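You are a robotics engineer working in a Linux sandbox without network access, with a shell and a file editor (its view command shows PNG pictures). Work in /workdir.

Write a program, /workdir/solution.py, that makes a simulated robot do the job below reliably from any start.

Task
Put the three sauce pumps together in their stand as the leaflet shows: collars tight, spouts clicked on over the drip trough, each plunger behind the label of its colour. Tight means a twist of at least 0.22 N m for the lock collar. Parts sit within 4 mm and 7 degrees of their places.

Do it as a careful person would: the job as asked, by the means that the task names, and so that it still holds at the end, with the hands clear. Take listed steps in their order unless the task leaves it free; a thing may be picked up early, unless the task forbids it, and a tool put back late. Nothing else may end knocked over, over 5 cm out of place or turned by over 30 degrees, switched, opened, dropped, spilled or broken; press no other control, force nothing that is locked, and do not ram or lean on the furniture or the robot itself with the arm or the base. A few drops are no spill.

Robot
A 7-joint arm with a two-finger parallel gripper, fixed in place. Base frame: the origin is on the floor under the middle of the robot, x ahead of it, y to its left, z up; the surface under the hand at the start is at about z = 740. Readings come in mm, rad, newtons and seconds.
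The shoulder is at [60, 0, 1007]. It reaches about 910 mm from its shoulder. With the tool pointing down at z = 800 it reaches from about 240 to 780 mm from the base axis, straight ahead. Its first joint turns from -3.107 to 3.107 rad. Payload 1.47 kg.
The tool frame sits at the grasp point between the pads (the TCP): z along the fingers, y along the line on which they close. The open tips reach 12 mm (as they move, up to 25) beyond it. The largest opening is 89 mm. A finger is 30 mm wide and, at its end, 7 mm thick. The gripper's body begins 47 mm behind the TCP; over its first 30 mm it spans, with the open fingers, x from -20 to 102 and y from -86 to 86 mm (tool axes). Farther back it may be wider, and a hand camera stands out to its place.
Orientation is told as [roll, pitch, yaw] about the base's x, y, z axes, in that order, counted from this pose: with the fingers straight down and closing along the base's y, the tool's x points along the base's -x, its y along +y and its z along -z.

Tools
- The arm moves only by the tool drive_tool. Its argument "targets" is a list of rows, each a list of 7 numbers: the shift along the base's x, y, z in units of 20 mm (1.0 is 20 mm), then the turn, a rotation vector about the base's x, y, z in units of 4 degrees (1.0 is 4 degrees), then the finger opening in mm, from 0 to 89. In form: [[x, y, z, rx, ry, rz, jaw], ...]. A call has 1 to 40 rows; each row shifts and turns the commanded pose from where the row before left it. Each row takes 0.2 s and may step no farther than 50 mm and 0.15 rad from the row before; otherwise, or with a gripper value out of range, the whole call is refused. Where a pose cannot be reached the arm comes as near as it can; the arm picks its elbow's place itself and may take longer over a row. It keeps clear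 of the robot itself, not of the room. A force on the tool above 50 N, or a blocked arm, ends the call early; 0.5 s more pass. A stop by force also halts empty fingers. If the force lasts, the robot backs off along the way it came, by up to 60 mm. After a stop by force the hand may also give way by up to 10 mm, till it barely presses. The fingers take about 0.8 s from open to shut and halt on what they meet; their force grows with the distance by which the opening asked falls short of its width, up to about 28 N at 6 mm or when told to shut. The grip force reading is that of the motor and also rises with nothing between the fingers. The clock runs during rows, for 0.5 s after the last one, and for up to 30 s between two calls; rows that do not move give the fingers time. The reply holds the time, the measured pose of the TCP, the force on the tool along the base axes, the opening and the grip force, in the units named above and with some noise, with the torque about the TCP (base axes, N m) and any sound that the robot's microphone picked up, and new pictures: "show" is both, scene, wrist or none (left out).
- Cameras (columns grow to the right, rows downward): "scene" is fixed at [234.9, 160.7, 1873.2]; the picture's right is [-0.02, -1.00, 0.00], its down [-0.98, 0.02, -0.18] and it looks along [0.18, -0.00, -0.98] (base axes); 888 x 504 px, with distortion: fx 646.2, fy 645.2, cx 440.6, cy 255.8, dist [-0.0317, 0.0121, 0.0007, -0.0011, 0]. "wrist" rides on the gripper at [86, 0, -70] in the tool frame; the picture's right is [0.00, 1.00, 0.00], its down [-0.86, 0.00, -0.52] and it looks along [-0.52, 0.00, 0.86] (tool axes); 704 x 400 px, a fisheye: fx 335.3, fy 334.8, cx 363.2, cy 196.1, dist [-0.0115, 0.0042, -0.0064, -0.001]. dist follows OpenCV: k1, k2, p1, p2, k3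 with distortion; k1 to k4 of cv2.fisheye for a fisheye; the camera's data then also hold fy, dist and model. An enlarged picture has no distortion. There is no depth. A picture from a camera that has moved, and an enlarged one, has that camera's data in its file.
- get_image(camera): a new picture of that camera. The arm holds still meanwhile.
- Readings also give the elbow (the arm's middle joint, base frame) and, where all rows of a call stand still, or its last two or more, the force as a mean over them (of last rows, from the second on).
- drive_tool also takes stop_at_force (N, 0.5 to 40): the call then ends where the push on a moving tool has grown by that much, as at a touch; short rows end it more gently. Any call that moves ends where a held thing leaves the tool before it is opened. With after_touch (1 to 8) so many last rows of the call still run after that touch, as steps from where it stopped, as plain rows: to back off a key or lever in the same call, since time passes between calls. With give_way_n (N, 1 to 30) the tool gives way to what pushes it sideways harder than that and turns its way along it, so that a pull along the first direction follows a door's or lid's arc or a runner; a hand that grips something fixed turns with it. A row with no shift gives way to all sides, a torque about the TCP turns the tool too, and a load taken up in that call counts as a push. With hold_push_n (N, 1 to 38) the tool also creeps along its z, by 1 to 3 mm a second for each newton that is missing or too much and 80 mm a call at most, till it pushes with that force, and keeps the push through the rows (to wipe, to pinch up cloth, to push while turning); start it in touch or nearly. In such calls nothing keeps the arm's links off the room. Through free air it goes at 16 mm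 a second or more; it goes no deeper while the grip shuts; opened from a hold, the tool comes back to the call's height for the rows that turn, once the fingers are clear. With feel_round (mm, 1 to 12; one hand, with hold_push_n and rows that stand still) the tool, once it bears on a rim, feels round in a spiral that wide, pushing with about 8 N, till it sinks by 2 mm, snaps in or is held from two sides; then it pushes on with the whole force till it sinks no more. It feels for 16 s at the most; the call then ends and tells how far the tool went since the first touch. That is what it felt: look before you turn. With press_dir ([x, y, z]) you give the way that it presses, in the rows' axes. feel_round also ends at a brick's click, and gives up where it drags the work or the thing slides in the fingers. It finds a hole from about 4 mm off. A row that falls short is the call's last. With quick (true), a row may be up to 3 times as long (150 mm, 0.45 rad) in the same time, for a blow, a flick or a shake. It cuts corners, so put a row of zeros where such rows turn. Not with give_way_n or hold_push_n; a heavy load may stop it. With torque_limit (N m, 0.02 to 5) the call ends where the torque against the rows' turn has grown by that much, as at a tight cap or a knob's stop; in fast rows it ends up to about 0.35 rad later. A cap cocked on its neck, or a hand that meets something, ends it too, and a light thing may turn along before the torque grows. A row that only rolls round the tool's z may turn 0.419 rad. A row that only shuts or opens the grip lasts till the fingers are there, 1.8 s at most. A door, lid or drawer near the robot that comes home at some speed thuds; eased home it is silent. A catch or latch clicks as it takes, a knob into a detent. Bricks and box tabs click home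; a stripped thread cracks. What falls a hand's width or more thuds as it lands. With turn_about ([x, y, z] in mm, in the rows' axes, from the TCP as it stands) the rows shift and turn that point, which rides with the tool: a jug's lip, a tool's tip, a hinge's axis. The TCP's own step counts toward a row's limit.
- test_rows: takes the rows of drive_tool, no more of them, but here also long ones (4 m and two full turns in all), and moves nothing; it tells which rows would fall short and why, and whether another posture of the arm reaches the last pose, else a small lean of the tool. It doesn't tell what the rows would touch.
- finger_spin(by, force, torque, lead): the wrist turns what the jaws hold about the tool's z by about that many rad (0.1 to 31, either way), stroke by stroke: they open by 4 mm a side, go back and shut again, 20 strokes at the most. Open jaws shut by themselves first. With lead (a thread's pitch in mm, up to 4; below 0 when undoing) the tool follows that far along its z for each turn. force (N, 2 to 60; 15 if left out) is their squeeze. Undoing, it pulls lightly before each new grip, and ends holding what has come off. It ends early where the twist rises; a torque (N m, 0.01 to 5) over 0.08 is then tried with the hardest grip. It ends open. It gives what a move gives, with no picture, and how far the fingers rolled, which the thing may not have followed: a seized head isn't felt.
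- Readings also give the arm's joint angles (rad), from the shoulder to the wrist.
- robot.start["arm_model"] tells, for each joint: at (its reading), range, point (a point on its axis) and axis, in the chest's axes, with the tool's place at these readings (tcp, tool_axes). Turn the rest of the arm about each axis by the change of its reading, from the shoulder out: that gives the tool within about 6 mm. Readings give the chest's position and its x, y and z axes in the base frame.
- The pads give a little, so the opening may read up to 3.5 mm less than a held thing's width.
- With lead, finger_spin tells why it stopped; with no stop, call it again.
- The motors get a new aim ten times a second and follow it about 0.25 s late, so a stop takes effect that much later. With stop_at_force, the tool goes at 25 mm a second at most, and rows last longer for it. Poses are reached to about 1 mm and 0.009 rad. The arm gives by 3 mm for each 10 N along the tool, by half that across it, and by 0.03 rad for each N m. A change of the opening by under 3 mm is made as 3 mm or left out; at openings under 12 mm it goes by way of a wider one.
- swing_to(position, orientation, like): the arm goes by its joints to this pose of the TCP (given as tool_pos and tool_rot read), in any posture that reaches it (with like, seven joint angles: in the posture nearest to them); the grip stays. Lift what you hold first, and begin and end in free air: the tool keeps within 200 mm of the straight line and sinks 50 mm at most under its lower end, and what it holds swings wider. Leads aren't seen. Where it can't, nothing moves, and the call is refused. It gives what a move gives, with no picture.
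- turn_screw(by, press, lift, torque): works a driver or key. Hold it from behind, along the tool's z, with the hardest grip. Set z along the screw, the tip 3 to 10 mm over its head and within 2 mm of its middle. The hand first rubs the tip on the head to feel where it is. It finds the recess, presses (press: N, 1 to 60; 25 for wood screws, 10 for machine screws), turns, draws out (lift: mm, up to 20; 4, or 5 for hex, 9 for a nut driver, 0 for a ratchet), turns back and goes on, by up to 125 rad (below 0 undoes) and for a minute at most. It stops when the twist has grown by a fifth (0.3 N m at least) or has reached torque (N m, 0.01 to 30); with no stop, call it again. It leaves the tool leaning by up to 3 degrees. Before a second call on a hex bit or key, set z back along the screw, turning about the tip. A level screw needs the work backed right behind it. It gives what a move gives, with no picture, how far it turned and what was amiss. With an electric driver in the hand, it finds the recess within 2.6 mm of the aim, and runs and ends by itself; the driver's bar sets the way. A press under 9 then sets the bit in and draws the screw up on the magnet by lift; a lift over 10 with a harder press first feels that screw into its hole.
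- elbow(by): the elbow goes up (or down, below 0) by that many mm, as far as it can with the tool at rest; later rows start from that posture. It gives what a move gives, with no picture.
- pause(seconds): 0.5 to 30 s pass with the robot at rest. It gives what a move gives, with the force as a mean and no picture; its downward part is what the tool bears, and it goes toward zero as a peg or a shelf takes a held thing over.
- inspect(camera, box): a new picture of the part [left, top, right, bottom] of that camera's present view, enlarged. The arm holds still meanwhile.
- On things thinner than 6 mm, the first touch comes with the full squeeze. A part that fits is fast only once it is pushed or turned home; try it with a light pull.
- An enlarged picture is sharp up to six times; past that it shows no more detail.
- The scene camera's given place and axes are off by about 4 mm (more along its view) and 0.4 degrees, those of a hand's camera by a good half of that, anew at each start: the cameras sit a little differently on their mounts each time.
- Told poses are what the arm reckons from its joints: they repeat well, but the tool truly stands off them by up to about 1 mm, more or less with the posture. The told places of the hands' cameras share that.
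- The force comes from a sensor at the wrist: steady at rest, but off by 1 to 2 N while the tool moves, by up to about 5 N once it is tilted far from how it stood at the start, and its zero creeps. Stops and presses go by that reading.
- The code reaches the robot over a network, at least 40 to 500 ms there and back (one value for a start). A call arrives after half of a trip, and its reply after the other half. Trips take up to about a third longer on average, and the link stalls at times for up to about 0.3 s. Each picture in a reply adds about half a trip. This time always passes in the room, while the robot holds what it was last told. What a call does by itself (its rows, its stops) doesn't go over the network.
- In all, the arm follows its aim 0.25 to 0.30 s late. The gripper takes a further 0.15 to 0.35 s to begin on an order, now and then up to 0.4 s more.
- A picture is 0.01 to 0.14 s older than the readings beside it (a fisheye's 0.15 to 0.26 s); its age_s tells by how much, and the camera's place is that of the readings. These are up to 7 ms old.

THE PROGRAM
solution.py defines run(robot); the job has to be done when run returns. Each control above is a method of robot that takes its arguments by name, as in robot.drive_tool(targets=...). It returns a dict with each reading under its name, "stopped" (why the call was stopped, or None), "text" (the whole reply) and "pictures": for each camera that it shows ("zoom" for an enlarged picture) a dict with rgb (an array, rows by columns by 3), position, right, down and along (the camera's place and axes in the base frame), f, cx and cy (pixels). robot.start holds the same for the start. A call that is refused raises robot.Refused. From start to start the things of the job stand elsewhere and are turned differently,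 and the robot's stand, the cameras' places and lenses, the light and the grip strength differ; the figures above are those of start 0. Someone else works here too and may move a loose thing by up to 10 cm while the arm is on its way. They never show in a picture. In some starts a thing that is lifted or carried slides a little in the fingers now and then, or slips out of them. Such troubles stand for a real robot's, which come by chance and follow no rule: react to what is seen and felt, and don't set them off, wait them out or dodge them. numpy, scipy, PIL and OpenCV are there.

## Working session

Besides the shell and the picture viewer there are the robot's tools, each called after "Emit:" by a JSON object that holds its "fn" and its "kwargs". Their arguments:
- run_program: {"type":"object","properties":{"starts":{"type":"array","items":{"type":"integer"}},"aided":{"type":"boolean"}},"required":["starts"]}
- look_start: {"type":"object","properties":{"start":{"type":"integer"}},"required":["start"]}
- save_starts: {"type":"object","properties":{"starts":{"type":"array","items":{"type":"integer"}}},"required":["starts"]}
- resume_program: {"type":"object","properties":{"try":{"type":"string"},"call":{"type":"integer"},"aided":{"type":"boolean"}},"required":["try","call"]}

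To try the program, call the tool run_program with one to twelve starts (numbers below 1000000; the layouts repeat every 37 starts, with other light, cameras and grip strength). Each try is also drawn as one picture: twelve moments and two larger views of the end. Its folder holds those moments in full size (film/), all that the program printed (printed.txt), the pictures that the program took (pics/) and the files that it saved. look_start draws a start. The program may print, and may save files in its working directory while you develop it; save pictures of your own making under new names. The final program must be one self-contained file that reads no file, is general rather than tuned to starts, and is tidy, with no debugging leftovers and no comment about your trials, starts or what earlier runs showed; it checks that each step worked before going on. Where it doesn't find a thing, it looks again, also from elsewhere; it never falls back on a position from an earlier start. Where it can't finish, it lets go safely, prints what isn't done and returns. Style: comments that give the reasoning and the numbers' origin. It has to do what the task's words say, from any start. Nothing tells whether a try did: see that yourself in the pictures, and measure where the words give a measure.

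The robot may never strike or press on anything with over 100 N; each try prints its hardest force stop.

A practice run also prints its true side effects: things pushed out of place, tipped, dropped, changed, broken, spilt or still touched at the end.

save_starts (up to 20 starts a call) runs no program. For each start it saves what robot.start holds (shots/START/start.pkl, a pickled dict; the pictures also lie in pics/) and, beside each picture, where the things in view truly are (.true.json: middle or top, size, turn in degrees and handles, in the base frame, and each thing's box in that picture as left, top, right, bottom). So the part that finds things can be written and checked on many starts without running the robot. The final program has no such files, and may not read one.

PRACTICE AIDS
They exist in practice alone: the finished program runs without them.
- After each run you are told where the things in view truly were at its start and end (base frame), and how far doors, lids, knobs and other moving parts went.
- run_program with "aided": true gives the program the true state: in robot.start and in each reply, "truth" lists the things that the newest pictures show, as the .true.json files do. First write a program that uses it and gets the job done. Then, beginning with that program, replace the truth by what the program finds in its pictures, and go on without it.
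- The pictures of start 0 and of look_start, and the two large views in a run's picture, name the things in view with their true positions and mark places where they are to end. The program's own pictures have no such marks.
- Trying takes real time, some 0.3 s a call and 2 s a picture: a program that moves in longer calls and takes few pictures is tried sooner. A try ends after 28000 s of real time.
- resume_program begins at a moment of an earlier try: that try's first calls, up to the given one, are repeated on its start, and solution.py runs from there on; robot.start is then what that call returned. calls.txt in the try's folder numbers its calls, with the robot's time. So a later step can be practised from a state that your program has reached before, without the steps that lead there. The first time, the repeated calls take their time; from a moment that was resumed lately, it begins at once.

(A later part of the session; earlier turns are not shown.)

View /workdir/tmp/a.png

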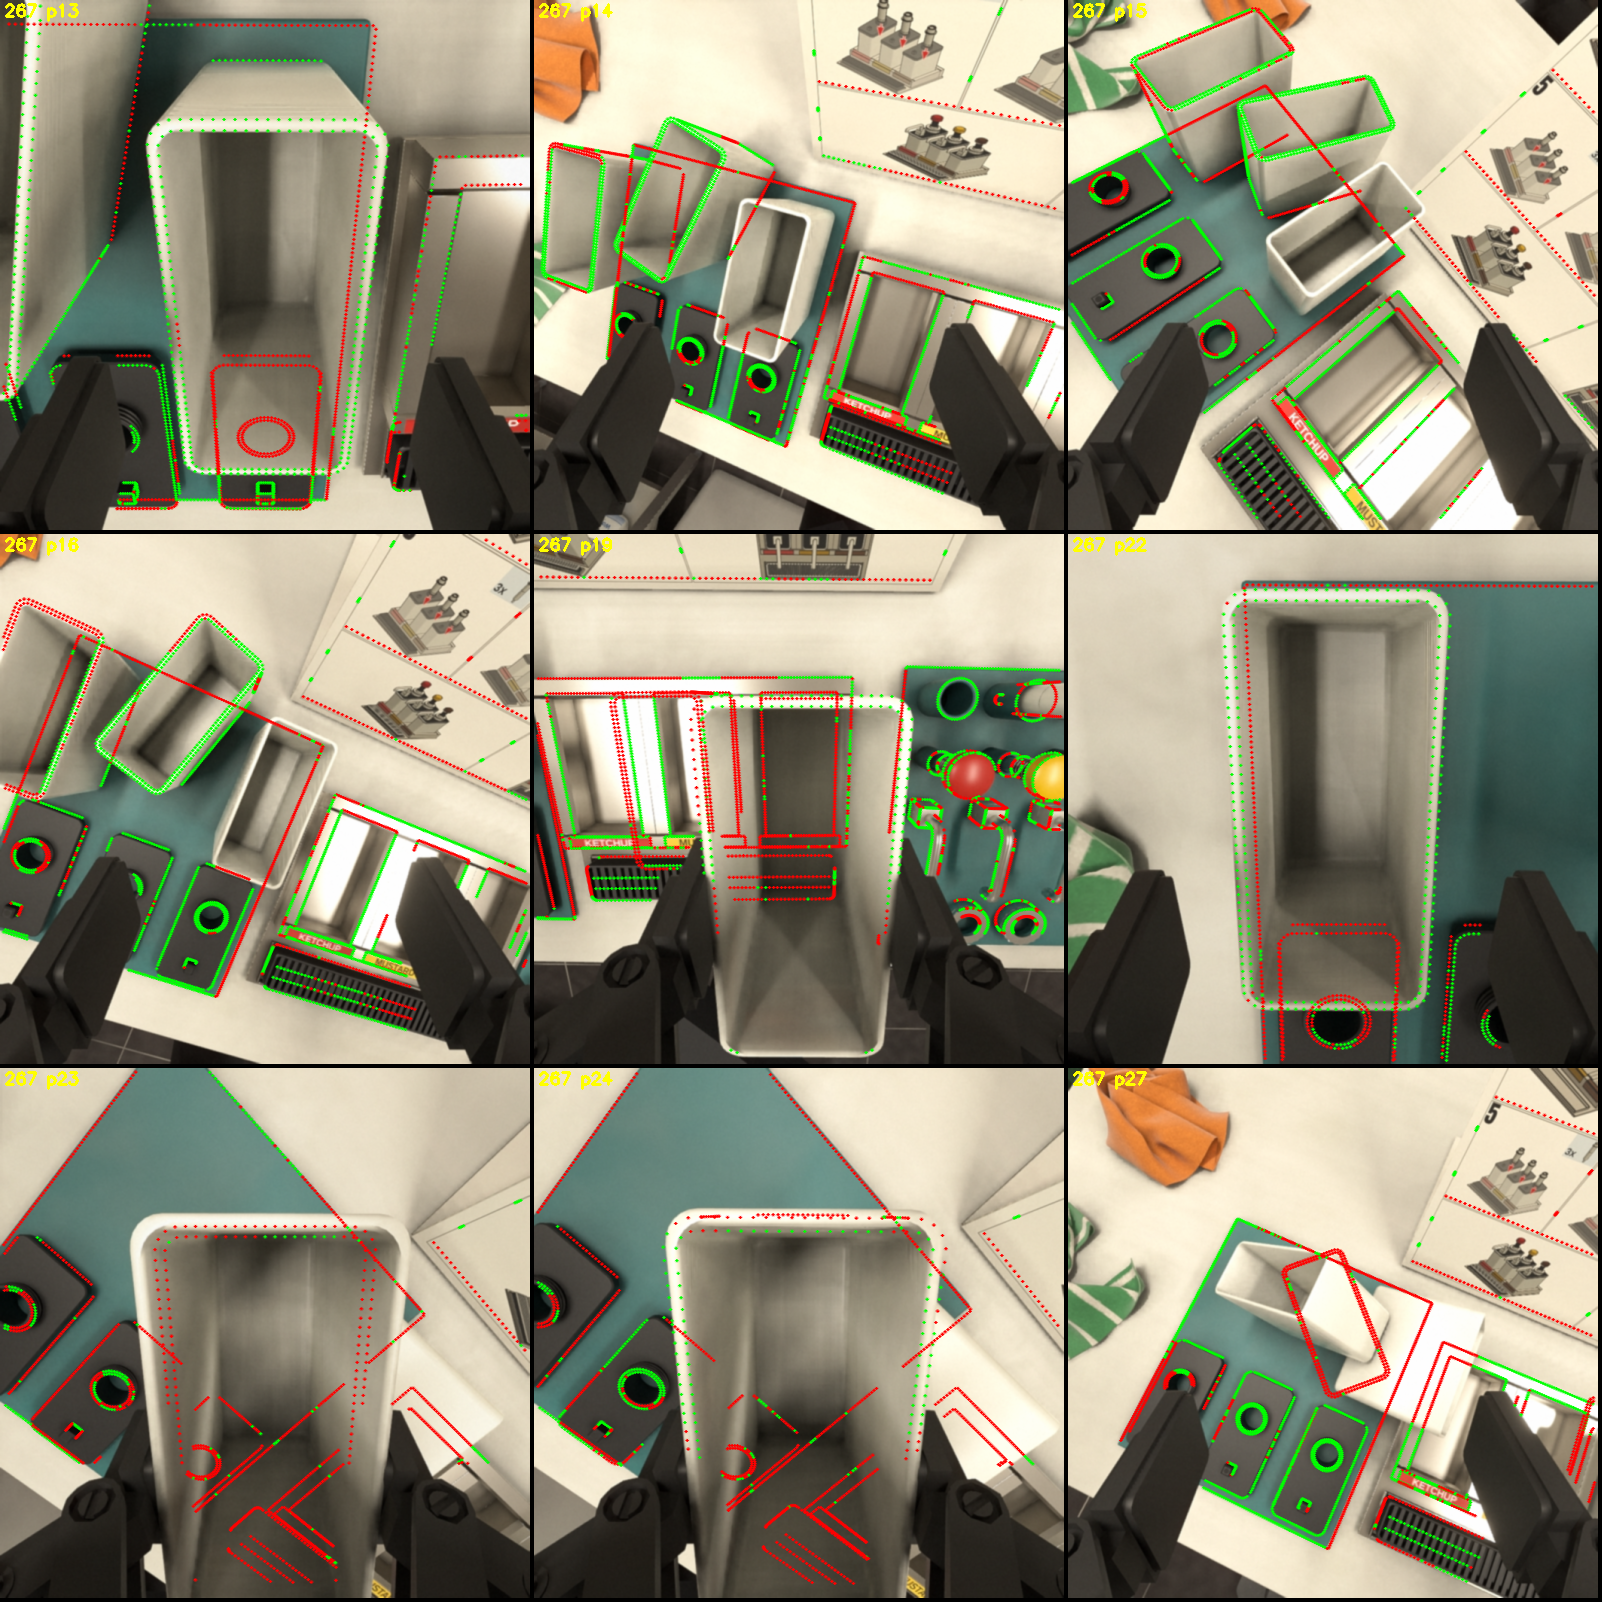

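```bash
cd /workdir; cat src/40_world.py
```

```text
# ---------------------------------------------------------------------------------------------
# What is known to be where.
# ---------------------------------------------------------------------------------------------

MATS = (TRAY, PLAIN_MAT)
FIXTURES = (STAND, TRAY, LEAFLET, BASKET, PLAIN_MAT)
# In the order of the search: large things first, as pieces of them could pass for small ones.
COUNTS = {STAND: 1, TRAY: 1, PLAIN_MAT: 1, LEAFLET: 1, BASKET: 1,
          JAR: 3, LID: 3, TROUGH: 1, PLUNGER: 3, BARREL: 3, COLLAR: 3, SPOUT: 3}
# A score is 1 at par. A thing in the wrong pose, or clutter, scores up to about a half.
SURE, PLAIN, DOUBTFUL = 0.85, 0.68, 0.45
TABLE_TOP = box((-2000, 2000), (-2000, 2000), (TABLE - 100, TABLE))
GROUND = TABLE + MAT / 2
# Where else a part can come down: on stand and trough, on holders, on jars and lids, on the necks.
LEDGES = [TABLE + z for z in (32, 56, 122, 146)]


class Thing:
    def __init__(self, shape, T):
        self.shape, self.T = shape, T
        self.hue = self.colour = None   # of a plunger
        self.examined = False           # searched for in all poses, from near
        self.moves = 0                  # how often it has been laid down for a new grip
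        self.hemmed = False             # others have been moved to get at it
        self.seat = None                # where it has been put in
        self.turned = 0.0               # how far (rad) a collar has been screwed on
        self.fast = False               # screwed tight or clicked on

    @property
    def name(self):
        return f"{self.colour} {self.shape.name}" if self.colour else self.shape.name

    @property
    def least(self):
        """The score under which its pose is given up; lower once no better one has been found."""
        return DOUBTFUL if self.examined else (DOUBTFUL + PLAIN) / 2

    @property
    def middle(self):
        return apply(self.T, self.shape.middle)

    @property
    def skin(self):
        return apply(self.T, self.shape.skin)

    @property
    def solids(self):
        return self.shape.at(self.T)


class Sighting(Thing):
    """A pose in which pictures may show a thing; `points` of its edges were in sight."""

    def __init__(self, shape, T, score=0.0, points=0):
        super().__init__(shape, T)
        self.score, self.points = score, points
        # Of two poses that suit equally well, the one that accounts for more edges is the true one.
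        # Upside down, most parts show just their outline, which suits an upright one too.
        self.worth = (score - 0.3) * np.sqrt(points) * (1.0 if T[2, 2] > 0.9 else 0.85)

    @property
    def refuted(self):
        return self.points > 0 and self.score < DOUBTFUL


def likeliest(sightings):
    return max(sightings, key=lambda seen: seen.worth if seen.points else -np.inf)


class World:
    def __init__(self, views):
        """From pictures of the whole bench: the table is the largest patch of white and teal."""
        self.things, self.held, self.white = [], None, table_white(views)
        self.letdowns = []              # things that did not stand up to a closer look or a grip
        ticks = np.arange(-1100, 1100, 10.0)
        grid, votes = spots(ticks, ticks, TABLE), np.zeros(len(ticks) ** 2)
        for view in views:
            seen = view.shows(grid)
            rgb = view.sample(view.rgb, view.project(grid[seen])) / self.white
            votes[seen] += np.where(has_tone(rgb, "teal") | (rgb.min(1) > 0.7), 1, -0.9)
        patches = (votes > 0).reshape(len(ticks), -1).astype(np.uint8)
        labels = cv2.connectedComponents(cv2.morphologyEx(patches, cv2.MORPH_OPEN, None))[1].ravel()
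        self.table = ConvexHull(grid[labels == np.bincount(labels)[1:].argmax() + 1, :2]).equations

    # ----- the list of things -----

    def of(self, *shapes):
        return [t for t in self.things if t.shape in shapes]

    def loose(self):
        return [t for t in self.things
                if t.shape not in FIXTURES and not t.seat and t is not self.held]

    def missing(self):
        return [s for s in COUNTS if s not in FIXTURES and len(self.of(s)) < COUNTS[s]]

    def stack(self, base):
        """The thing and all that has been put on it, each after what it sits on."""
        return [base] + [t for top in self.things if top.seat and top.seat.base is base
                         for t in self.stack(top)]

    def solids(self, but=()):
        return [s for t in self.things if t not in but and t is not self.held for s in t.solids]

    def move(self, thing, T):
        """Note a thing's new pose; what sits on it goes along."""
        change = T @ inv(thing.T)
        for t in self.stack(thing):
            t.T = change @ t.T

    def forget(self, thing):
        gone = self.stack(thing)
        self.things = [t for t in self.things if t not in gone]

    def add(self, thing, views):
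        if thing.shape not in FIXTURES:
            thing.T = self.raised(thing.shape, thing.T)
        self.things.append(thing)
        self.read_colour(thing, views)
        log("found", thing.name, thing.middle, angle(thing.T[:3, 2], Z), getattr(thing, "score", 0)) #DBG

    # ----- what is possible -----

    def inside(self, points):
        """How far the points are inside the table's outline."""
        return -(points[..., :2] @ self.table[:, :2].T + self.table[:, 2]).max(-1)

    def rested(self, shape, T):
        """The pose raised or lowered till the shape just stands on the table, on a mat or on the
        stand's plate, which is as thick."""
        skin = apply(T, shape.skin)
        ground = np.full(len(skin), TABLE)
        for mat in (t.solids[0] for t in self.of(*MATS, STAND)):
            ground[(np.abs(mat.local(skin)) < mat.half - 3)[:, :2].all(1)] = TABLE + MAT
        return shifted(T, (ground - skin[:, 2]).max() * Z)

    def raised(self, shape, T):
        """The pose, raised if a fit has put it over 1 mm into the table or a mat."""
        return shifted(T, max(self.rested(shape, T)[2, 3] - 1 - T[2, 3], 0) * Z)

    def borne(self, shape, T, within, but=()):
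        """Whether the shape in this pose comes so near to a known thing, or to the table or a mat
        that is yet to be found."""
        ground = TABLE_TOP.at(pose(Z * MAT * (len(self.of(*MATS)) < 2)))
        return distance(self.solids(but) + [ground], apply(T, shape.skin)).min() < within

    def overlaps(self, shape, T, depth=4.0):
        """Whether the shape would reach into a known thing by more than a fit's error."""
        skin, middle = apply(T, np.vstack([shape.skin, shape.paint])), apply(T, shape.middle)
        for t in self.things:
            if t is self.held or (t.shape in MATS) != (shape in MATS):
                continue
            gap = norm(t.middle - middle)
            if gap < (200 if shape in MATS else 15) and (t.shape is shape or shape in MATS):
                return True
            if gap < 40 and t.shape is JAR and shape in (COLLAR, SPOUT):        # inside the jar
                return True
            if gap < t.shape.radius + shape.radius and distance(t.solids, skin).min() < -depth:
                return True
        return shape not in FIXTURES and self.rested(shape, T)[2, 3] > T[2, 3] + depth

    def on_table(self, shape, T):
        """Only the basket may stand half off the table's outline, which it hides."""
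        margin = -60 if shape is BASKET else 50 if shape in FIXTURES else -8
        return self.inside(apply(T, shape.middle)) > margin

    def tipped(self, shape, T):
        """Poses in which the shape has the same top, but stands half on a mat and half off it."""
        skin, middle = apply(T, shape.skin), apply(T, shape.middle)
        top = np.array([*middle[:2], skin[:, 2].max()])
        for mat in (t.solids[0] for t in self.of(*MATS)):
            beyond = np.abs(mat.local(middle)) - mat.half
            k = beyond[:2].argmax()
            out = mat.T[:3, k] * np.sign(mat.local(middle)[k])
            half = np.ptp(skin @ out) / 2
            if -5 < beyond[k] < half + 15:
                R = turn(np.cross(Z, out) * MAT / np.clip(beyond[k] + half - 8, 45, 2 * half + 20))
                yield self.rested(shape, pose(top - R @ top, R) @ T)

    # ----- what pictures show of a thing in a given pose -----

    def between(self, views, place, radius, but=()):
        """The solids that may hide something within this radius of the place from these views."""
        rays = np.vstack([np.linspace(place, view.eye, 25) for view in views])
        return [s for s in self.solids(but) if s.distance(rays).min() < radius + 12]

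    def colours(self, points, views, others=()):
        """The colours, relative to the table's, at those of the points that the views show."""
        samples = [view.sample(view.rgb, view.project(points))[view.shows(points, (), others)]
                   for view in views]
        return np.vstack(samples) / self.white

    def paint(self, shape, T, views, others):
        """The colours at the shape's painted points. A plunger's steel can hide its own knob."""
        steel = shape.at(T)[1:] if shape is PLUNGER else []
        return self.colours(apply(T, shape.paint), views, others + steel)

    def read_colour(self, thing, views):
        colours = self.paint(thing.shape, thing.T, views, self.solids([thing]))
        if thing.shape is PLUNGER and len(colours) > 3:
            thing.hue = hue(colours)
            # There is one of each colour, so their order decides where the light is misleading.
            known = sorted((t for t in self.of(PLUNGER) if t.hue is not None), key=lambda t: t.hue)
            pairs = min((list(zip(known, names))
                         for names in itertools.combinations(COLOURS, len(known))),
                        key=lambda pairs: sum(abs(COLOURS[name] - t.hue) for t, name in pairs))
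            for t, name in pairs:
                t.colour = name

    def judge(self, shape, T, views, shift=5.0, rise=0.7, tilt=2.0, reach=4.0, but=()):
        """Fit the shape near pose T, and score it by its edges and its colour."""
        others = self.between(views, apply(T, shape.middle), shape.radius, but)
        if shape in MATS:
            others = [s for s in others if s.T[2, 3] > TABLE + MAT]
        views = [view for view in views if view.sees(shape, T, others)]
        if not views:
            return Sighting(shape, T)

        def fitted(T):
            slack = [shift, shift, rise, tilt, tilt, 5.0]
            T, support = fit(shape, T, views, slack, reach, others, sway=0.2 * (len(views) > 1))
            suits = has_tone(self.paint(shape, T, views, others), shape.tone)
            # Glare and print take the colour from some points, and from half of the labels'.
            tone = (suits.sum() + 0.8) / (len(suits) + 1) / (0.45 if shape is STAND else 0.85)
            if shape is PLUNGER:
                # A knob is an island of its colour, which a fold of a coloured cloth is not.
                knob, circle = apply(T, shape.paint).mean(0), ring(30, 0, step=12)[:, :3]
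                around = [self.colours(knob + circle @ view.camera[:3, :3].T, [view])
                          for view in views]
                tone *= 1 - has_tone(np.vstack([np.ones(3), *around]), shape.tone).mean() ** 2
            return Sighting(shape, T, support.mean() * min(tone, 1.0) / shape.par, len(support))

        best = first = fitted(T)
        # The trough's sides and slats suit just as well when it is a few slats further along.
        for k in (-1, 1, -2, 2, -3, 3, -4, 4) if shape is TROUGH and first.score > 0.4 else ():
            seen = fitted(first.T @ pose(k * SLAT * Y))
            best = seen if seen.worth > 1.04 * best.worth else best
        return best

    def sight(self, shape, T, views, shift, but=()):
        """Fit a loose part near pose T. Most likely it stands squarely on the table or on a mat;
        any other pose has to be borne by something and suit the pictures better."""
        ups = np.vstack([shape.likes[:, :3, :3] @ rest[2, :3] for rest in shape.rests])
        up = ups[(ups @ T[2, :3]).argmax()]
        if not shape.period:                                # a round part may have rolled
            up = turn(Z, heading(T[2, :3]) - heading(up)) @ up
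        R = swing(T[:3, :3] @ up, Z) @ T[:3, :3]
        starts = [self.rested(shape, pose(apply(T, shape.middle) - R @ shape.middle, R))]
        if abs(up[2]) < 0.5 and not shape.period:           # few edges place a lying rod lengthwise
            starts += [starts[0] @ pose(d * Z) for d in (-5, 5)]
        best = likeliest([self.judge(shape, start, views, shift, 0.7, 0.4, but=but)
                          for start in starts])
        if best.score <= 0.25 and not but:
            return best
        for start in (best.T, T, *self.tipped(shape, starts[0])):
            seen = self.judge(shape, start, views, shift, 4.0, 5.0, but=but)
            lowest = self.rested(shape, seen.T)
            if lowest[2, 3] > seen.T[2, 3] + 2 and seen.score > best.score + 0.06:
                seen = self.judge(shape, lowest, views, shift, 0.5, 3.0, but=but)
            margin = 0.06 + np.clip((seen.T - lowest)[2, 3] / 50, 0, 0.12)
            if seen.score > best.score + margin and self.borne(shape, seen.T, 4, but):
                best = seen
        return best

    def refine(self, thing, views):
        """Fit a loose thing anew, and give the sighting."""
        seen = self.sight(thing.shape, thing.T, views, 3.0, [thing])
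        if seen.score > DOUBTFUL:
            thing.T = self.raised(thing.shape, seen.T)
            self.read_colour(thing, views)
        return seen

    def vetted(self, seen, views):
        """The sighting, less what the known things round it account for: edges that it shares with
        them hardly speak for it, and those of theirs that show through it speak against it. It
        also counts for less each time that this pose has let us down."""
        others = self.between(views, seen.middle, seen.shape.radius)
        near = [t for t in self.things
                if t is not self.held and distance(t.solids, seen.skin[::3]).min() < 60]
        supports, weights, against = [np.ones(1)], [np.ones(1)], 0.0
        for view in views:
            own = Traces(view, view.camera, seen.shape, seen.T, 1.5, others)
            if own.count:
                supports.append(own.support(0.6))
                weights.append(np.ones(own.count))
            for t in near if own.count else ():
                known = Traces(view, view.camera, t.shape, t.T, 2.0, self.solids([t]))
                if known.count:
                    same = own.coincide(known)
                    weights[-1][(same & (known.support(1.0) > 0.3)).any(1)] = 0.25
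                    behind = hidden(seen.solids, apply(t.T, known.points), view.eye, -2)
                    against += known.support(0.6)[behind & ~same.any(0)].sum()
        supports, weights = np.concatenate(supports), np.concatenate(weights)
        share = (weights @ supports - against) / weights.sum() / supports.mean()
        times = sum((norm(t.middle - seen.middle) < 50) + (np.abs(t.skin - seen.skin).max() < 15)
                    for t in self.letdowns if t.shape is seen.shape)
        doubt = 0.05 * times + 0.5 * max(0, 1 - seen.points / 80)       # few points suit by chance
        if len(self.paint(seen.shape, seen.T, views, others)) < 4:
            doubt += 0.5                                                # its colour is not in sight
        return Sighting(seen.shape, seen.T, seen.score * min(share, 1) - doubt, seen.points)

    # ----- searching -----

    def leads(self, shape, charts, poses, level, most, but=()):
        """Where the charts suggest the shape, in one of the poses on this level: (pose, eye) of
        the best few, without doubles and without what cannot be."""
        known = [s for s in self.solids([*but, *self.of(*MATS)]) if s.top > level + 15]
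        poses = [shifted(T, level * Z) for T in poses]
        found = [(score, T, chart.eye) for chart in charts
                 for score, T in chart.search(shape, poses, known, 2 + most // (2 * len(poses)))]
        leads, marks = [], []
        for _, T, eye in sorted(found, key=lambda lead: -lead[0]):
            mark = apply(T, shape.middle + 30 * np.array([Z, -Z, X * (shape.period == 360)]))
            if not self.on_table(shape, T) or not self.borne(shape, T, 16):
                continue
            new = all(np.abs(mark - m).max() > 5 for m in marks)
            if new and (but or not self.overlaps(shape, T, 9)):
                leads.append((T, eye))
                marks.append(mark)
            if len(leads) == most:
                break
        return leads

    def follow_up(self, shape, leads, views):
        """Sightings of a part that may lean and lie at any height. One picture hardly tells how far
        off a lead is, so the best are also tried nearer to and farther from its camera."""
        def free(T):
            return self.judge(shape, T, views, 6.0, 8.0, 10.0, 5.0)

        sightings = sorted(((free(T), T, eye) for T, eye in leads), key=lambda item: -item[0].worth)
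        found = []
        for seen, T, eye in sightings[:6]:
            tries = [free(shifted(T, d * unit(eye - seen.middle))) for d in (-10, 10)]
            seen = likeliest([seen, free(seen.T), *tries])
            found.append(seen)
            # A search finds the plain outline of a part upside down more readily than its top.
            if seen.score > DOUBTFUL and seen.T[2, 2] < -0.7:
                found.append(free(seen.T @ pose(shape.middle, turn(X, 180)) @ pose(-shape.middle)))
            if seen.score > DOUBTFUL and self.rested(shape, seen.T)[2, 3] > seen.T[2, 3] - 10:
                found.append(self.sight(shape, seen.T, views, 4.0))
        return found

    def admit(self, sightings, views, least):
        """Add the best sightings that score this much, as far as such things are missing, and give
        back the others that are possible."""
        rated = {seen: seen if seen.shape in FIXTURES else self.vetted(seen, views)
                 for seen in sightings if seen.score > 0.3 and self.on_table(seen.shape, seen.T)
                 and not self.overlaps(seen.shape, seen.T) and self.borne(seen.shape, seen.T, 6)}
        rivals, others = [], []
        for seen in sorted(rated, key=lambda seen: -rated[seen].worth):
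            if LOG.get("all"): log("   lead", seen.shape.name, seen.middle, angle(seen.T[:3, 2], Z), heading(seen.T[:3, 0]), seen.score, rated[seen].score, rated[seen].worth) #DBG
            if all(norm(t.middle - seen.middle) > 0.6 * seen.shape.radius for t in rivals):
                rivals.append(seen)
        # The larger a thing, the more of it has to be seen.
        rivals.sort(key=lambda s: s.shape.radius / 40 / s.points ** 0.5 - rated[s].score)
        for seen in rivals:
            wanted = len(self.of(seen.shape)) < COUNTS[seen.shape]
            if wanted and not self.overlaps(seen.shape, seen.T):
                if rated[seen].score > least:
                    self.add(seen, views)
                elif rated[seen].score > 0.3:
                    seen.worth = rated[seen].worth
                    others.append(seen)
        return others

    def survey(self, charts, shapes=tuple(COUNTS)):
        """Search pictures from far for all that is missing, and give back the doubtful sightings.
        Upright things come first: they are the most, and once known they explain many edges."""
        views, known, doubtful = [chart.view for chart in charts], list(self.things), []
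        for upright, shape in itertools.product((True, False), shapes):
            missing, fixed = COUNTS[shape] - len(self.of(shape)), shape in FIXTURES
            if missing:
                leads = self.leads(shape, charts, shape.rests[:1 if upright else None],
                                   TABLE if fixed else GROUND, 3 * missing + (3 if upright else 8))
                sightings = [self.judge(shape, T, views, 5.0, 0.7, 0.3) if fixed
                             else self.sight(shape, T, views, 5.0) for T, _ in leads]
                # Nothing else looks like a mat, however much of it is covered. A fallen part shows
                # few edges and much else looks like it, so it has to be seen from near.
                lenient = shape in MATS or (fixed and not upright)
                fallen = [seen for seen in sightings if seen.T[2, 2] < 0.9]
                others = self.admit([seen for seen in sightings if seen not in fallen], views,
                                    DOUBTFUL if lenient else PLAIN)
                doubtful += [] if fixed or upright else others + self.admit(fallen, views, np.inf)
        for thing in self.loose():          # a mat that is found late changes what stands on it
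            if thing not in known:
                self.refine(thing, views)
        return doubtful

    def scour(self, shape, charts, hints):
        """Search pictures from near for a missing part, in ever less likely poses till it is surely
        found, and give back the doubtful sightings. Hints are poses that are worth a try."""
        views = [chart.view for chart in charts]
        sightings = self.follow_up(shape, [(T, views[0].eye) for T in hints], views)
        stages = [(shape.rests, GROUND), (shape.leanings, GROUND)]
        stages += [(shape.rests, level) for level in LEDGES]
        stages += [(shape.leanings, level) for level in LEDGES[::2]]
        for poses, level in stages:
            tops = [s.top for s in self.solids() if charts[0].covers(s.T[:3, 3])]
            if level == GROUND or any(abs(top - level) < 15 for top in tops):
                leads = self.leads(shape, charts, poses, level, min(8 + 2 * len(poses), 36))
                sightings += self.follow_up(shape, leads, views)
                for seen in sightings:
                    seen.examined = True
                self.admit(sightings, views, SURE)
            if shape not in self.missing():
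                return []
        return self.admit(sightings, views, PLAIN)

    def follow_stand(self, charts):
        """Find the stand anew if it is no longer where it was; what is in it has gone along. False
        if the pictures speak against its place and show no other."""
        stand, views = self.of(STAND)[0], [chart.view for chart in charts]
        before = stand.T
        sightings = [self.judge(STAND, before, views, 5.0, 0.5, 0.2, but=[stand])]
        if not sightings[0].refuted:
            return True
        for T, _ in self.leads(STAND, charts, STAND.rests, TABLE, 8, self.stack(stand)):
            self.move(stand, T)
            sightings.append(self.judge(STAND, T, views, 5.0, 0.5, 0.2, but=[stand]))
        best = likeliest(sightings)
        self.move(stand, best.T if best.score > PLAIN else before)
        log("stand followed", stand.T[:3, 3], [round(s.score, 2) for s in sightings]) #DBG
        return best.score > PLAIN
```

```bash
cd /workdir; cat src/60_worker.py; sed -n 200,290p src/20_shapes.py; cat src/15_debug.py
```

```text
# ---------------------------------------------------------------------------------------------
# Moving about the bench, and looking.
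# ---------------------------------------------------------------------------------------------

def levelled(T, z):
    """The pose set upright at this height."""
    return pose((*T[:2, 3], z), turn(Z, heading(T[:3, 0])))


def true_camera(T, near, far):
    """From views of the stand, which is near pose T: how well they can be made to agree, the
    stand's pose then, and the error of the camera on its mount. The hand has been turned over the
    stand for the near views. That turns the error too, which tells it from one of the stand's."""
    for view in near:
        view.camera = view.told
    # The error can be 8 mm, which is too much for one fit; each view alone gives a first guess.
    starts = [T @ pose(d) for d in spots([-6, 0, 6], [-6, 0, 6], 0)]
    alone = [max((fit(STAND, start, [view], [4, 4, 4, 0.4, 0.4, 1], 4.0) for start in starts),
                 key=lambda fitted: fitted[1].mean())[0] for view in near]
    effects = np.vstack([np.column_stack([X, Y, -view.told[:3, :3]]) for view in near])
    places = np.concatenate([seen[:3, 3] - TABLE * Z for seen in alone])
    x, y, *error = np.linalg.lstsq(effects, places, rcond=None)[0]
    for view in near + far:
        view.camera = view.told @ pose(error)
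    T, support = fit(STAND, levelled(pose((x, y, 0), alone[0][:3, :3]), TABLE), near + far,
                     [4, 4, 0.5, 0.2, 0.2, 2], mount=[2.5, 2.5, 4, 0.3, 0.3, 0.3])
    F = inv(near[0].told) @ near[0].camera; log("stand", T[:3, 3], heading(T[:3, 0]), support.mean(), "first", np.array(error), "fix", F[:3, 3], np.degrees(rotvec(F[:3, :3])) * 10) #DBG
    return support.mean(), T, inv(near[0].told) @ near[0].camera


class Worker:
    def __init__(self, robot):
        self.robot, self.arm, self.fix = robot, Arm(robot), pose()
        self.lens = View(robot.start["pictures"]["wrist"], pose())
        self.world = World([View(robot.start["pictures"]["scene"], pose())])
        self.grip = None                # how the held part is held
        self.room = 18.0                # that is kept round the hand and its load on the way

    # ----- moving -----

    def drive(self, poses, **options):
        """Drive, and see that the load is still there; False if the call was stopped."""
        arm, thing = self.arm, self.world.held
        done = arm.drive(poses, **options)
        if thing:
            thing.T = arm.T @ inv(self.grip.G)
            # The fingers are told to shut 10 mm further than the part lets them. On a thin wall
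            # that shows too little, but the robot feels it go.
            if arm.width < arm.jaw + 1.5 and (arm.jaw or "left the tool" in arm.stopped):
                self.world.held = None
                self.world.forget(thing)
                raise Trouble(f"the {thing.name} slipped out of the fingers", thing.middle)
            if abs(arm.width - self.grip.width) > 4.5:
                self.grip = Grip(self.grip.G, arm.width)
                raise Trouble(f"the {thing.name} has twisted in the fingers")
        return done

    def move(self, poses, **options):
        """A move that should meet nothing; False if the arm fell short of its end."""
        arm = self.arm
        if not self.drive(poses, **options):
            self.room = min(self.room + 12, 45)
            raise Trouble(f"a move ended early ({arm.stopped})", arm.p)
        return not len(poses) or norm(poses[-1][:3, 3] - arm.p) < 10

    def go(self, goal, jaw=None, down=True, again=True):
        """Go up, over to the goal and, if wanted, gently down to it."""
        arm, thing = self.arm, self.world.held
        if arm.flipped:
            log("  flipped", arm.joints) #DBG
            self.move([shifted(arm.T, max(TABLE + 400 - arm.p[2], 0) * Z)], stride=20, rest=1)
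            arm.swing_to(arm.chain.join(480, arm.chain.split(arm.T)[1], TABLE + 420))
        balls = np.vstack([hand_balls(arm.width), hand_balls(jaw or arm.width)[:FINGER_BALLS]])
        balls = np.vstack([balls, (0, 0, -247, 125)])       # the wrist, whichever way it is turned
        if thing:
            load = apply(inv(self.grip.G), thing.shape.skin)
            balls = np.vstack([balls, np.insert(load, 3, 0.0, axis=1)])
        # A load is carried low, just clear of the cloths on the table. An empty hand clears all
        # loose things, wherever they may have been put since they were seen.
        floor = TABLE + (60 if thing else 150)
        way = route(arm, goal, balls, self.world.solids(), self.room, floor)
        if way[0][2, 3] > arm.p[2] + 5:
            self.move(way[:1], stride=20)
        arm.raise_elbow()
        arm.jaw = jaw or arm.jaw
        there = self.move(way[1:], rest=1)
        if arm.flipped and again:
            return self.go(goal, jaw, down, again=False)
        arm.raise_elbow()
        if not there and not self.move(way[-1:], stride=10, rest=1, stop_at_force=7):
            log("  short", arm.p - way[-1][:3, 3], arm.joints * 10, arm.chain.solve(way[-1:])[0] * 10) #DBG
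            raise Trouble("the arm does not reach there")
        if down and arm.p[2] > goal[2, 3] + 2:
            self.move([goal], stride=10, rest=1, stop_at_force=7)

    def let_go(self, jaw):
        self.world.held = None
        self.arm.grip(jaw)
        self.move([self.arm.T @ pose(-BACK * Z)], stride=12, rest=1)

    # ----- looking -----

    def look(self, points=None):
        """An enlarged picture from the hand: of these points, or as wide as a square one gets."""
        frame = np.array(self.lens.rgb.shape[1::-1])
        size, centre = frame[1] - 8, self.lens.centre
        if points is not None:
            pixels = np.clip(self.lens.project(points, self.arm.T @ CAMERA), 0, frame)
            size = np.clip(np.ptp(pixels, axis=0).max() + 40, 160, size)
            centre = (pixels.min(0) + pixels.max(0)) / 2
        corner = np.clip(centre - size / 2, 0, frame - size)
        cutout = [int(v) for v in (*corner, *corner + int(size))]
        reply = self.robot.inspect(camera="wrist", box=cutout)
        keep_look(self) #DBG
        return View(reply["pictures"]["zoom"], self.fix, self.arm.T, self.arm.width)

    def look_over(self, first):
        """Pictures straight down on the whole bench from 530 mm above it, from this bearing on.
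        Tilting the hand by 31 degrees makes its camera look straight down."""
        chain, views = self.arm.chain, []
        bearings = [b for b in range(first, 99, 28)
                    if self.world.inside(chain.join(520, b, TABLE)[:3, 3]) > -80]
        backward = bool(chain.split(self.arm.T)[1] > np.mean(bearings))
        for bearing in sorted(bearings, reverse=backward):
            self.go(chain.join(500, bearing, TABLE + 456, tilt=(0, rad(-31), 0)), OPEN)
            views.append(self.look())
        return views

    def look_at(self, place):
        """Pictures of a place from 350 mm, from three sides as far as the arm reaches them."""
        chain, solids, views = self.arm.chain, self.world.solids(), []
        column = np.linspace([*place[:2], TABLE], [*place[:2], TABLE + 200], 11)
        top = max([TABLE + 40] + [s.top for s in solids if s.distance(column).min() < 60])
        centre = np.array([*place[:2], TABLE + min(top - TABLE, 200) / 2])
        around = centre + spots([-50, 0, 50], [-50, 0, 50], 0)
        around = around[distance(solids, around) > 0]
        bearing = chain.split(pose(centre))[1]
        for side in (-60, 180, 60):
            tools, costs = [], []
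            for way, lean in itertools.product((0, -30, 30), (18, 9, 28, 40)):
                out = turn(Z, bearing + side + way) @ turn(Y, lean) @ Z
                unseen = hidden(solids, around, centre + 350 * out, 0).sum()
                for twist in range(-120, 121, 30):
                    axes = turn(Z, bearing + twist + 180) @ DOWN @ CAMERA[:3, :3]
                    camera = pose(centre + 350 * out, swing(axes[:, 2], -out) @ axes)
                    tools.append(camera @ inv(CAMERA))
                    costs.append(unseen + abs(way) / 30 + abs(lean - 18) / 10 + abs(twist) / 90
                                 + angle(tools[-1][:3, 2], -Z) / 30)
            room = clearances(solids, carried(np.array(tools), hand_balls(OPEN))).min(0)
            fine = chain.solve(tools)[1] & (room > self.room + 5)
            if fine.any():
                self.go(tools[np.where(fine, costs, np.inf).argmin()], OPEN)
                views.append(self.look())
        return views

    def charts(self, views):
        return [Chart(view, self.world.white, view.eye, 440) for view in views]

    def calibrate(self, stand, far):
        """True the hand's camera on the stand, and give the pictures from near; None if the stand
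        does not bear them out."""
        radius, bearing, _ = self.arm.chain.split(stand.T)
        near = []
        for twist in (100, 0, -100):
            self.go(self.arm.chain.join(radius, bearing, TABLE + 260, twist))
            near.append(self.look())
        # From far, the stand may have been taken to be one bay further along.
        guesses = [true_camera(levelled(stand.T, TABLE) @ pose(y * Y), near, far) for y in BAYS]
        _, stand.T, fix = max(guesses, key=lambda guess: guess[0])
        for view in near + far:
            view.camera = view.told @ fix
        if self.world.judge(STAND, stand.T, near, 1.0, 0.5, 0.2, but=[stand]).score < SURE:
            return None
        self.fix = fix
        return near
PLUNGER = Shape(
    "plunger",
    [cylinder((0, 0, 79), (0, 0, 92.5), 17), cylinder((0, 0, 50), (0, 0, 79), 9.2),
     cylinder((0, 0, 0), (0, 0, 50), 6.5)],
    [ring(9, 50, step=1.3), ring(5, 0, step=0.8)],      # the steel rod mirrors too much to show
    "coloured", np.vstack([ring(12, 86, step=8), ring(5, 86, step=8)])[:, :3], 0.72, period=0,
    rods=[((0, 0, 80), (0, 0, 90), 16.8), *rounded_rim(16.9, 80.5, 1.5),
          *rounded_rim(16.9, 90.3, 2.2)],
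    fallen=[turn(Y, 82), turn(Y, 180)])

# Things that are only in the way: two mats, one of them with holders, the leaflet and a basket.
ROWS = (101, 39, -23)
HOLDERS = [(x, y, r, top) for x, r, top in ((122, 15.5, 59), (68, 10.5, 43)) for y in ROWS]
PEGS = [(14, y, 5, 17) for y in ROWS]
TRAY = Shape(
    "tray",
    [box((-150, 150), (-129, 129), (0, MAT))]
    + [cylinder((x, y, MAT), (x, y, top), r) for x, y, r, top in HOLDERS + PEGS],
    [outline(299, 258, MAT, sign=-1)] + [ring(r, top, x, y) for x, y, r, top in HOLDERS],
    "teal", spots(np.linspace(-140, 140, 5), [-66, 8, 70, 122], MAT), 0.6)
PLAIN_MAT = Shape(
    "mat",
    [box((-149, 149), (-130, 130), (0, MAT))],
    [outline(298, 260, MAT, sign=-1)],
    "teal", spots(np.linspace(-140, 140, 7), np.linspace(-122, 122, 7), MAT), 0.5, period=180)
LEAN = turn(Y, 30)
LEAFLET = Shape(
    "leaflet",
    [box((0, 4), (-210, 210), (0, 310)).at(pose(R=LEAN)), box((0, 185), (-210, 210), (0, 4)),
     box((90, 170), (-170, 170), (0, 160))],
    [line(LEAN @ (0, -201, z), LEAN @ (0, 201, z), step=5) for z in (16, 102.5, 189.5)]
    + [line(LEAN @ (0, y, z - 2), LEAN @ (0, y, z + 2), step=1)
       for y in (-201, -100.5, 0, 100.5, 201) for z in (40, 75, 125, 165)
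       if z > 100 or y % 201 == 0],
    "pale", spots(0, np.linspace(-190, 190, 7), [12, 100]) @ LEAN.T, 0.75)
BASKET = Shape(
    "basket",
    [box((-145, 145), (-110, 110), (0, 88))],
    [outline(288, 218, 88, 20, sign=1, step=4), outline(280, 210, 88, 16, sign=-1, step=4)],
    "pale", outline(284, 214, 88, 18, step=50)[:, :3], 0.75, period=180)


# ---------------------------------------------------------------------------------------------
# The hand, in the tool frame.
# ---------------------------------------------------------------------------------------------

OPEN = 89.0
CAMERA = pose((86, 0, -70), np.array([[0, -0.856, -0.517], [1, 0, 0], [0, -0.517, 0.856]]))


def tip(jaw):
    """How far the finger tips reach beyond the TCP. They swing on links of 55 mm, which gives
    the stated 12 mm when open and 25 mm at the most."""
    return np.sqrt(55.0 ** 2 - (jaw / 2 - 9.0) ** 2) - 30.0


def hand_solids(jaw):
    """What the hand hides from its own camera."""
    end, solids = tip(jaw), [box((-22, 22), (-52, 52), (-150, -45))]
    for side in (-1, 1):
        pad = side * jaw / 2
        solids += [box((-15, 15), (pad, pad + 7 * side), (end - 40, end)),
                   box((-10, 10), (pad, pad + 14 * side), (end - 40, end - 14)),
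                   box((-16, 16), (pad - 8 * side, pad + 34 * side), (end - 80, end - 40))]
    return solids


def hand_balls(jaw):
    """The hand and wrist as balls (x, y, z, radius); the first FINGER_BALLS are the fingers."""
    end, half = tip(jaw), jaw / 2
    fingers = [(x, half + 3.5, end - z, 3.5) for x in (-11.5, -4, 4, 11.5)
               for z in (3.5, 11, 19, 27, 35)]
    fingers += [(x, half + 9.8, end - z, 4) for x in (-2.5, 2.5) for z in (13, 24, 35)]    # a rib
    links = [(x, half + y, end - z, 8) for x in (-8, 8)
             for y, z in ((10, 47), (18, 57), (26, 67), (33, 80), (0, 56))]
    body = [(0, y, -67, 20) for y in (-33, -16, 0, 16, 33)]
    body += [(0, y, z, r) for y in (-22, 22) for z, r in ((-90, 30), (-115, 36))]
    body += [(0, 0, z, 48) for z in (-150, -185, -220, -255)]
    body += [(86, 0, -70, 23), (68, 0, -92, 10), (54, 0, -106, 10)]
    both = np.array([1, -1, 1, 1])
    return np.vstack([fingers, fingers * both, links, links * both, body])


FINGER_BALLS = 52

import pickle, time #DBG
LOG = {"on": True, "looks": [], "t": 0.0, "n": 0, "skip": set(), "loose": False, "drop": 0.0, "armed": None, "only": None} #DBG
def log(*items): #DBG
    if LOG["on"]: print("[%.0f p%d]" % (LOG["t"], LOG["n"]), *[np.round(x, 1).tolist() if isinstance(x, np.ndarray) else round(float(x), 2) if isinstance(x, (float, np.floating)) else x for x in items], file=open("log.txt", "a") if LOG["on"] is True else None, flush=True) #DBG
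def keep_look(self): #DBG
    LOG["n"] += 1 #DBG
    LOG["looks"].append(dict(tool=self.arm.T, jaw=self.arm.width, fix=self.fix, white=self.world.white, table=self.world.table, truth=LOG.get("truth"), things=[(t.shape.name, t.T, t.colour, t.seat is not None, t is self.world.held) for t in self.world.things])) #DBG
    pickle.dump(LOG["looks"], open("looks.pkl", "wb")) #DBG
class Dropper: #DBG
    def __init__(self, robot): #DBG
        self.robot = robot #DBG
    def __getattr__(self, name): #DBG
        return getattr(self.robot, name) #DBG
    def inspect(self, **k): #DBG
        reply = self.robot.inspect(**k); LOG["truth"] = reply.get("truth"); return reply #DBG
    def drive_tool(self, targets, **k): #DBG
        n = LOG["armed"] #DBG
        if n is None or k: return self.robot.drive_tool(targets=targets, **k) #DBG
        if n >= len(targets): #DBG
            LOG["armed"] -= len(targets); return self.robot.drive_tool(targets=targets, **k) #DBG
        LOG["armed"] = None; jaw = targets[0][6] #DBG
        tail = (targets[n:n + 3] + [[0.0] * 7] * 3)[:3] #DBG
        self.robot.drive_tool(targets=targets[:n] + [r[:6] + [min(89.0, jaw + 30)] for r in tail][:40 - n]) #DBG
        self.robot.drive_tool(targets=[[0.0] * 6 + [min(89.0, jaw + 30)]] * 2) #DBG
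        reply = dict(self.robot.drive_tool(targets=[[0.0] * 6 + [jaw]] * 3)); reply["stopped"] = "DROPPED: left the tool" #DBG
        return reply #DBG
def dev_robot(robot): #DBG
    if "truth" not in robot.start: return robot #DBG
    LOG.update(DEV); LOG["rng"] = np.random.default_rng(int(abs(robot.start["pictures"]["scene"]["position"][0]) * 1000) + DEV["seed"]); LOG["dropped"] = {} #DBG
    return Dropper(robot) #DBG
def arm_drop(job, thing): #DBG
    LOG["armed"] = None #DBG
    if LOG["drop"] and job.errand.seat.final: #DBG
        key = thing.shape.name, len([t for t in job.world.of(thing.shape) if t.seat]) #DBG
        if key not in LOG["dropped"] and (LOG["only"] is None or thing.shape.name in LOG["only"]): #DBG
            LOG["dropped"][key] = True #DBG
            if LOG["rng"].random() < LOG["drop"]: LOG["armed"] = int(LOG["rng"].integers(0, 20)); log("will drop at row", LOG["armed"]) #DBG
def dev_work(job): #DBG
    while LOG["drop"]: #DBG
        try: return job.work() #DBG
        except Stuck as reason: #DBG
            if "time is up" in str(reason): return #DBG
            log("STUCK, skipping", reason); job.withdraw(); job.setbacks = 0; job.suspects = []; LOG["armed"] = None #DBG
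            seats = job.open_seats() #DBG
            if not seats: return #DBG
            LOG["skip"].add(seats[0].shape.name); COUNTS[seats[0].shape] = len(job.world.of(seats[0].shape)) #DBG
DEV = {"drop": 0.4, "loose": True, "seed": 2, "tilt": True} #DBG
```

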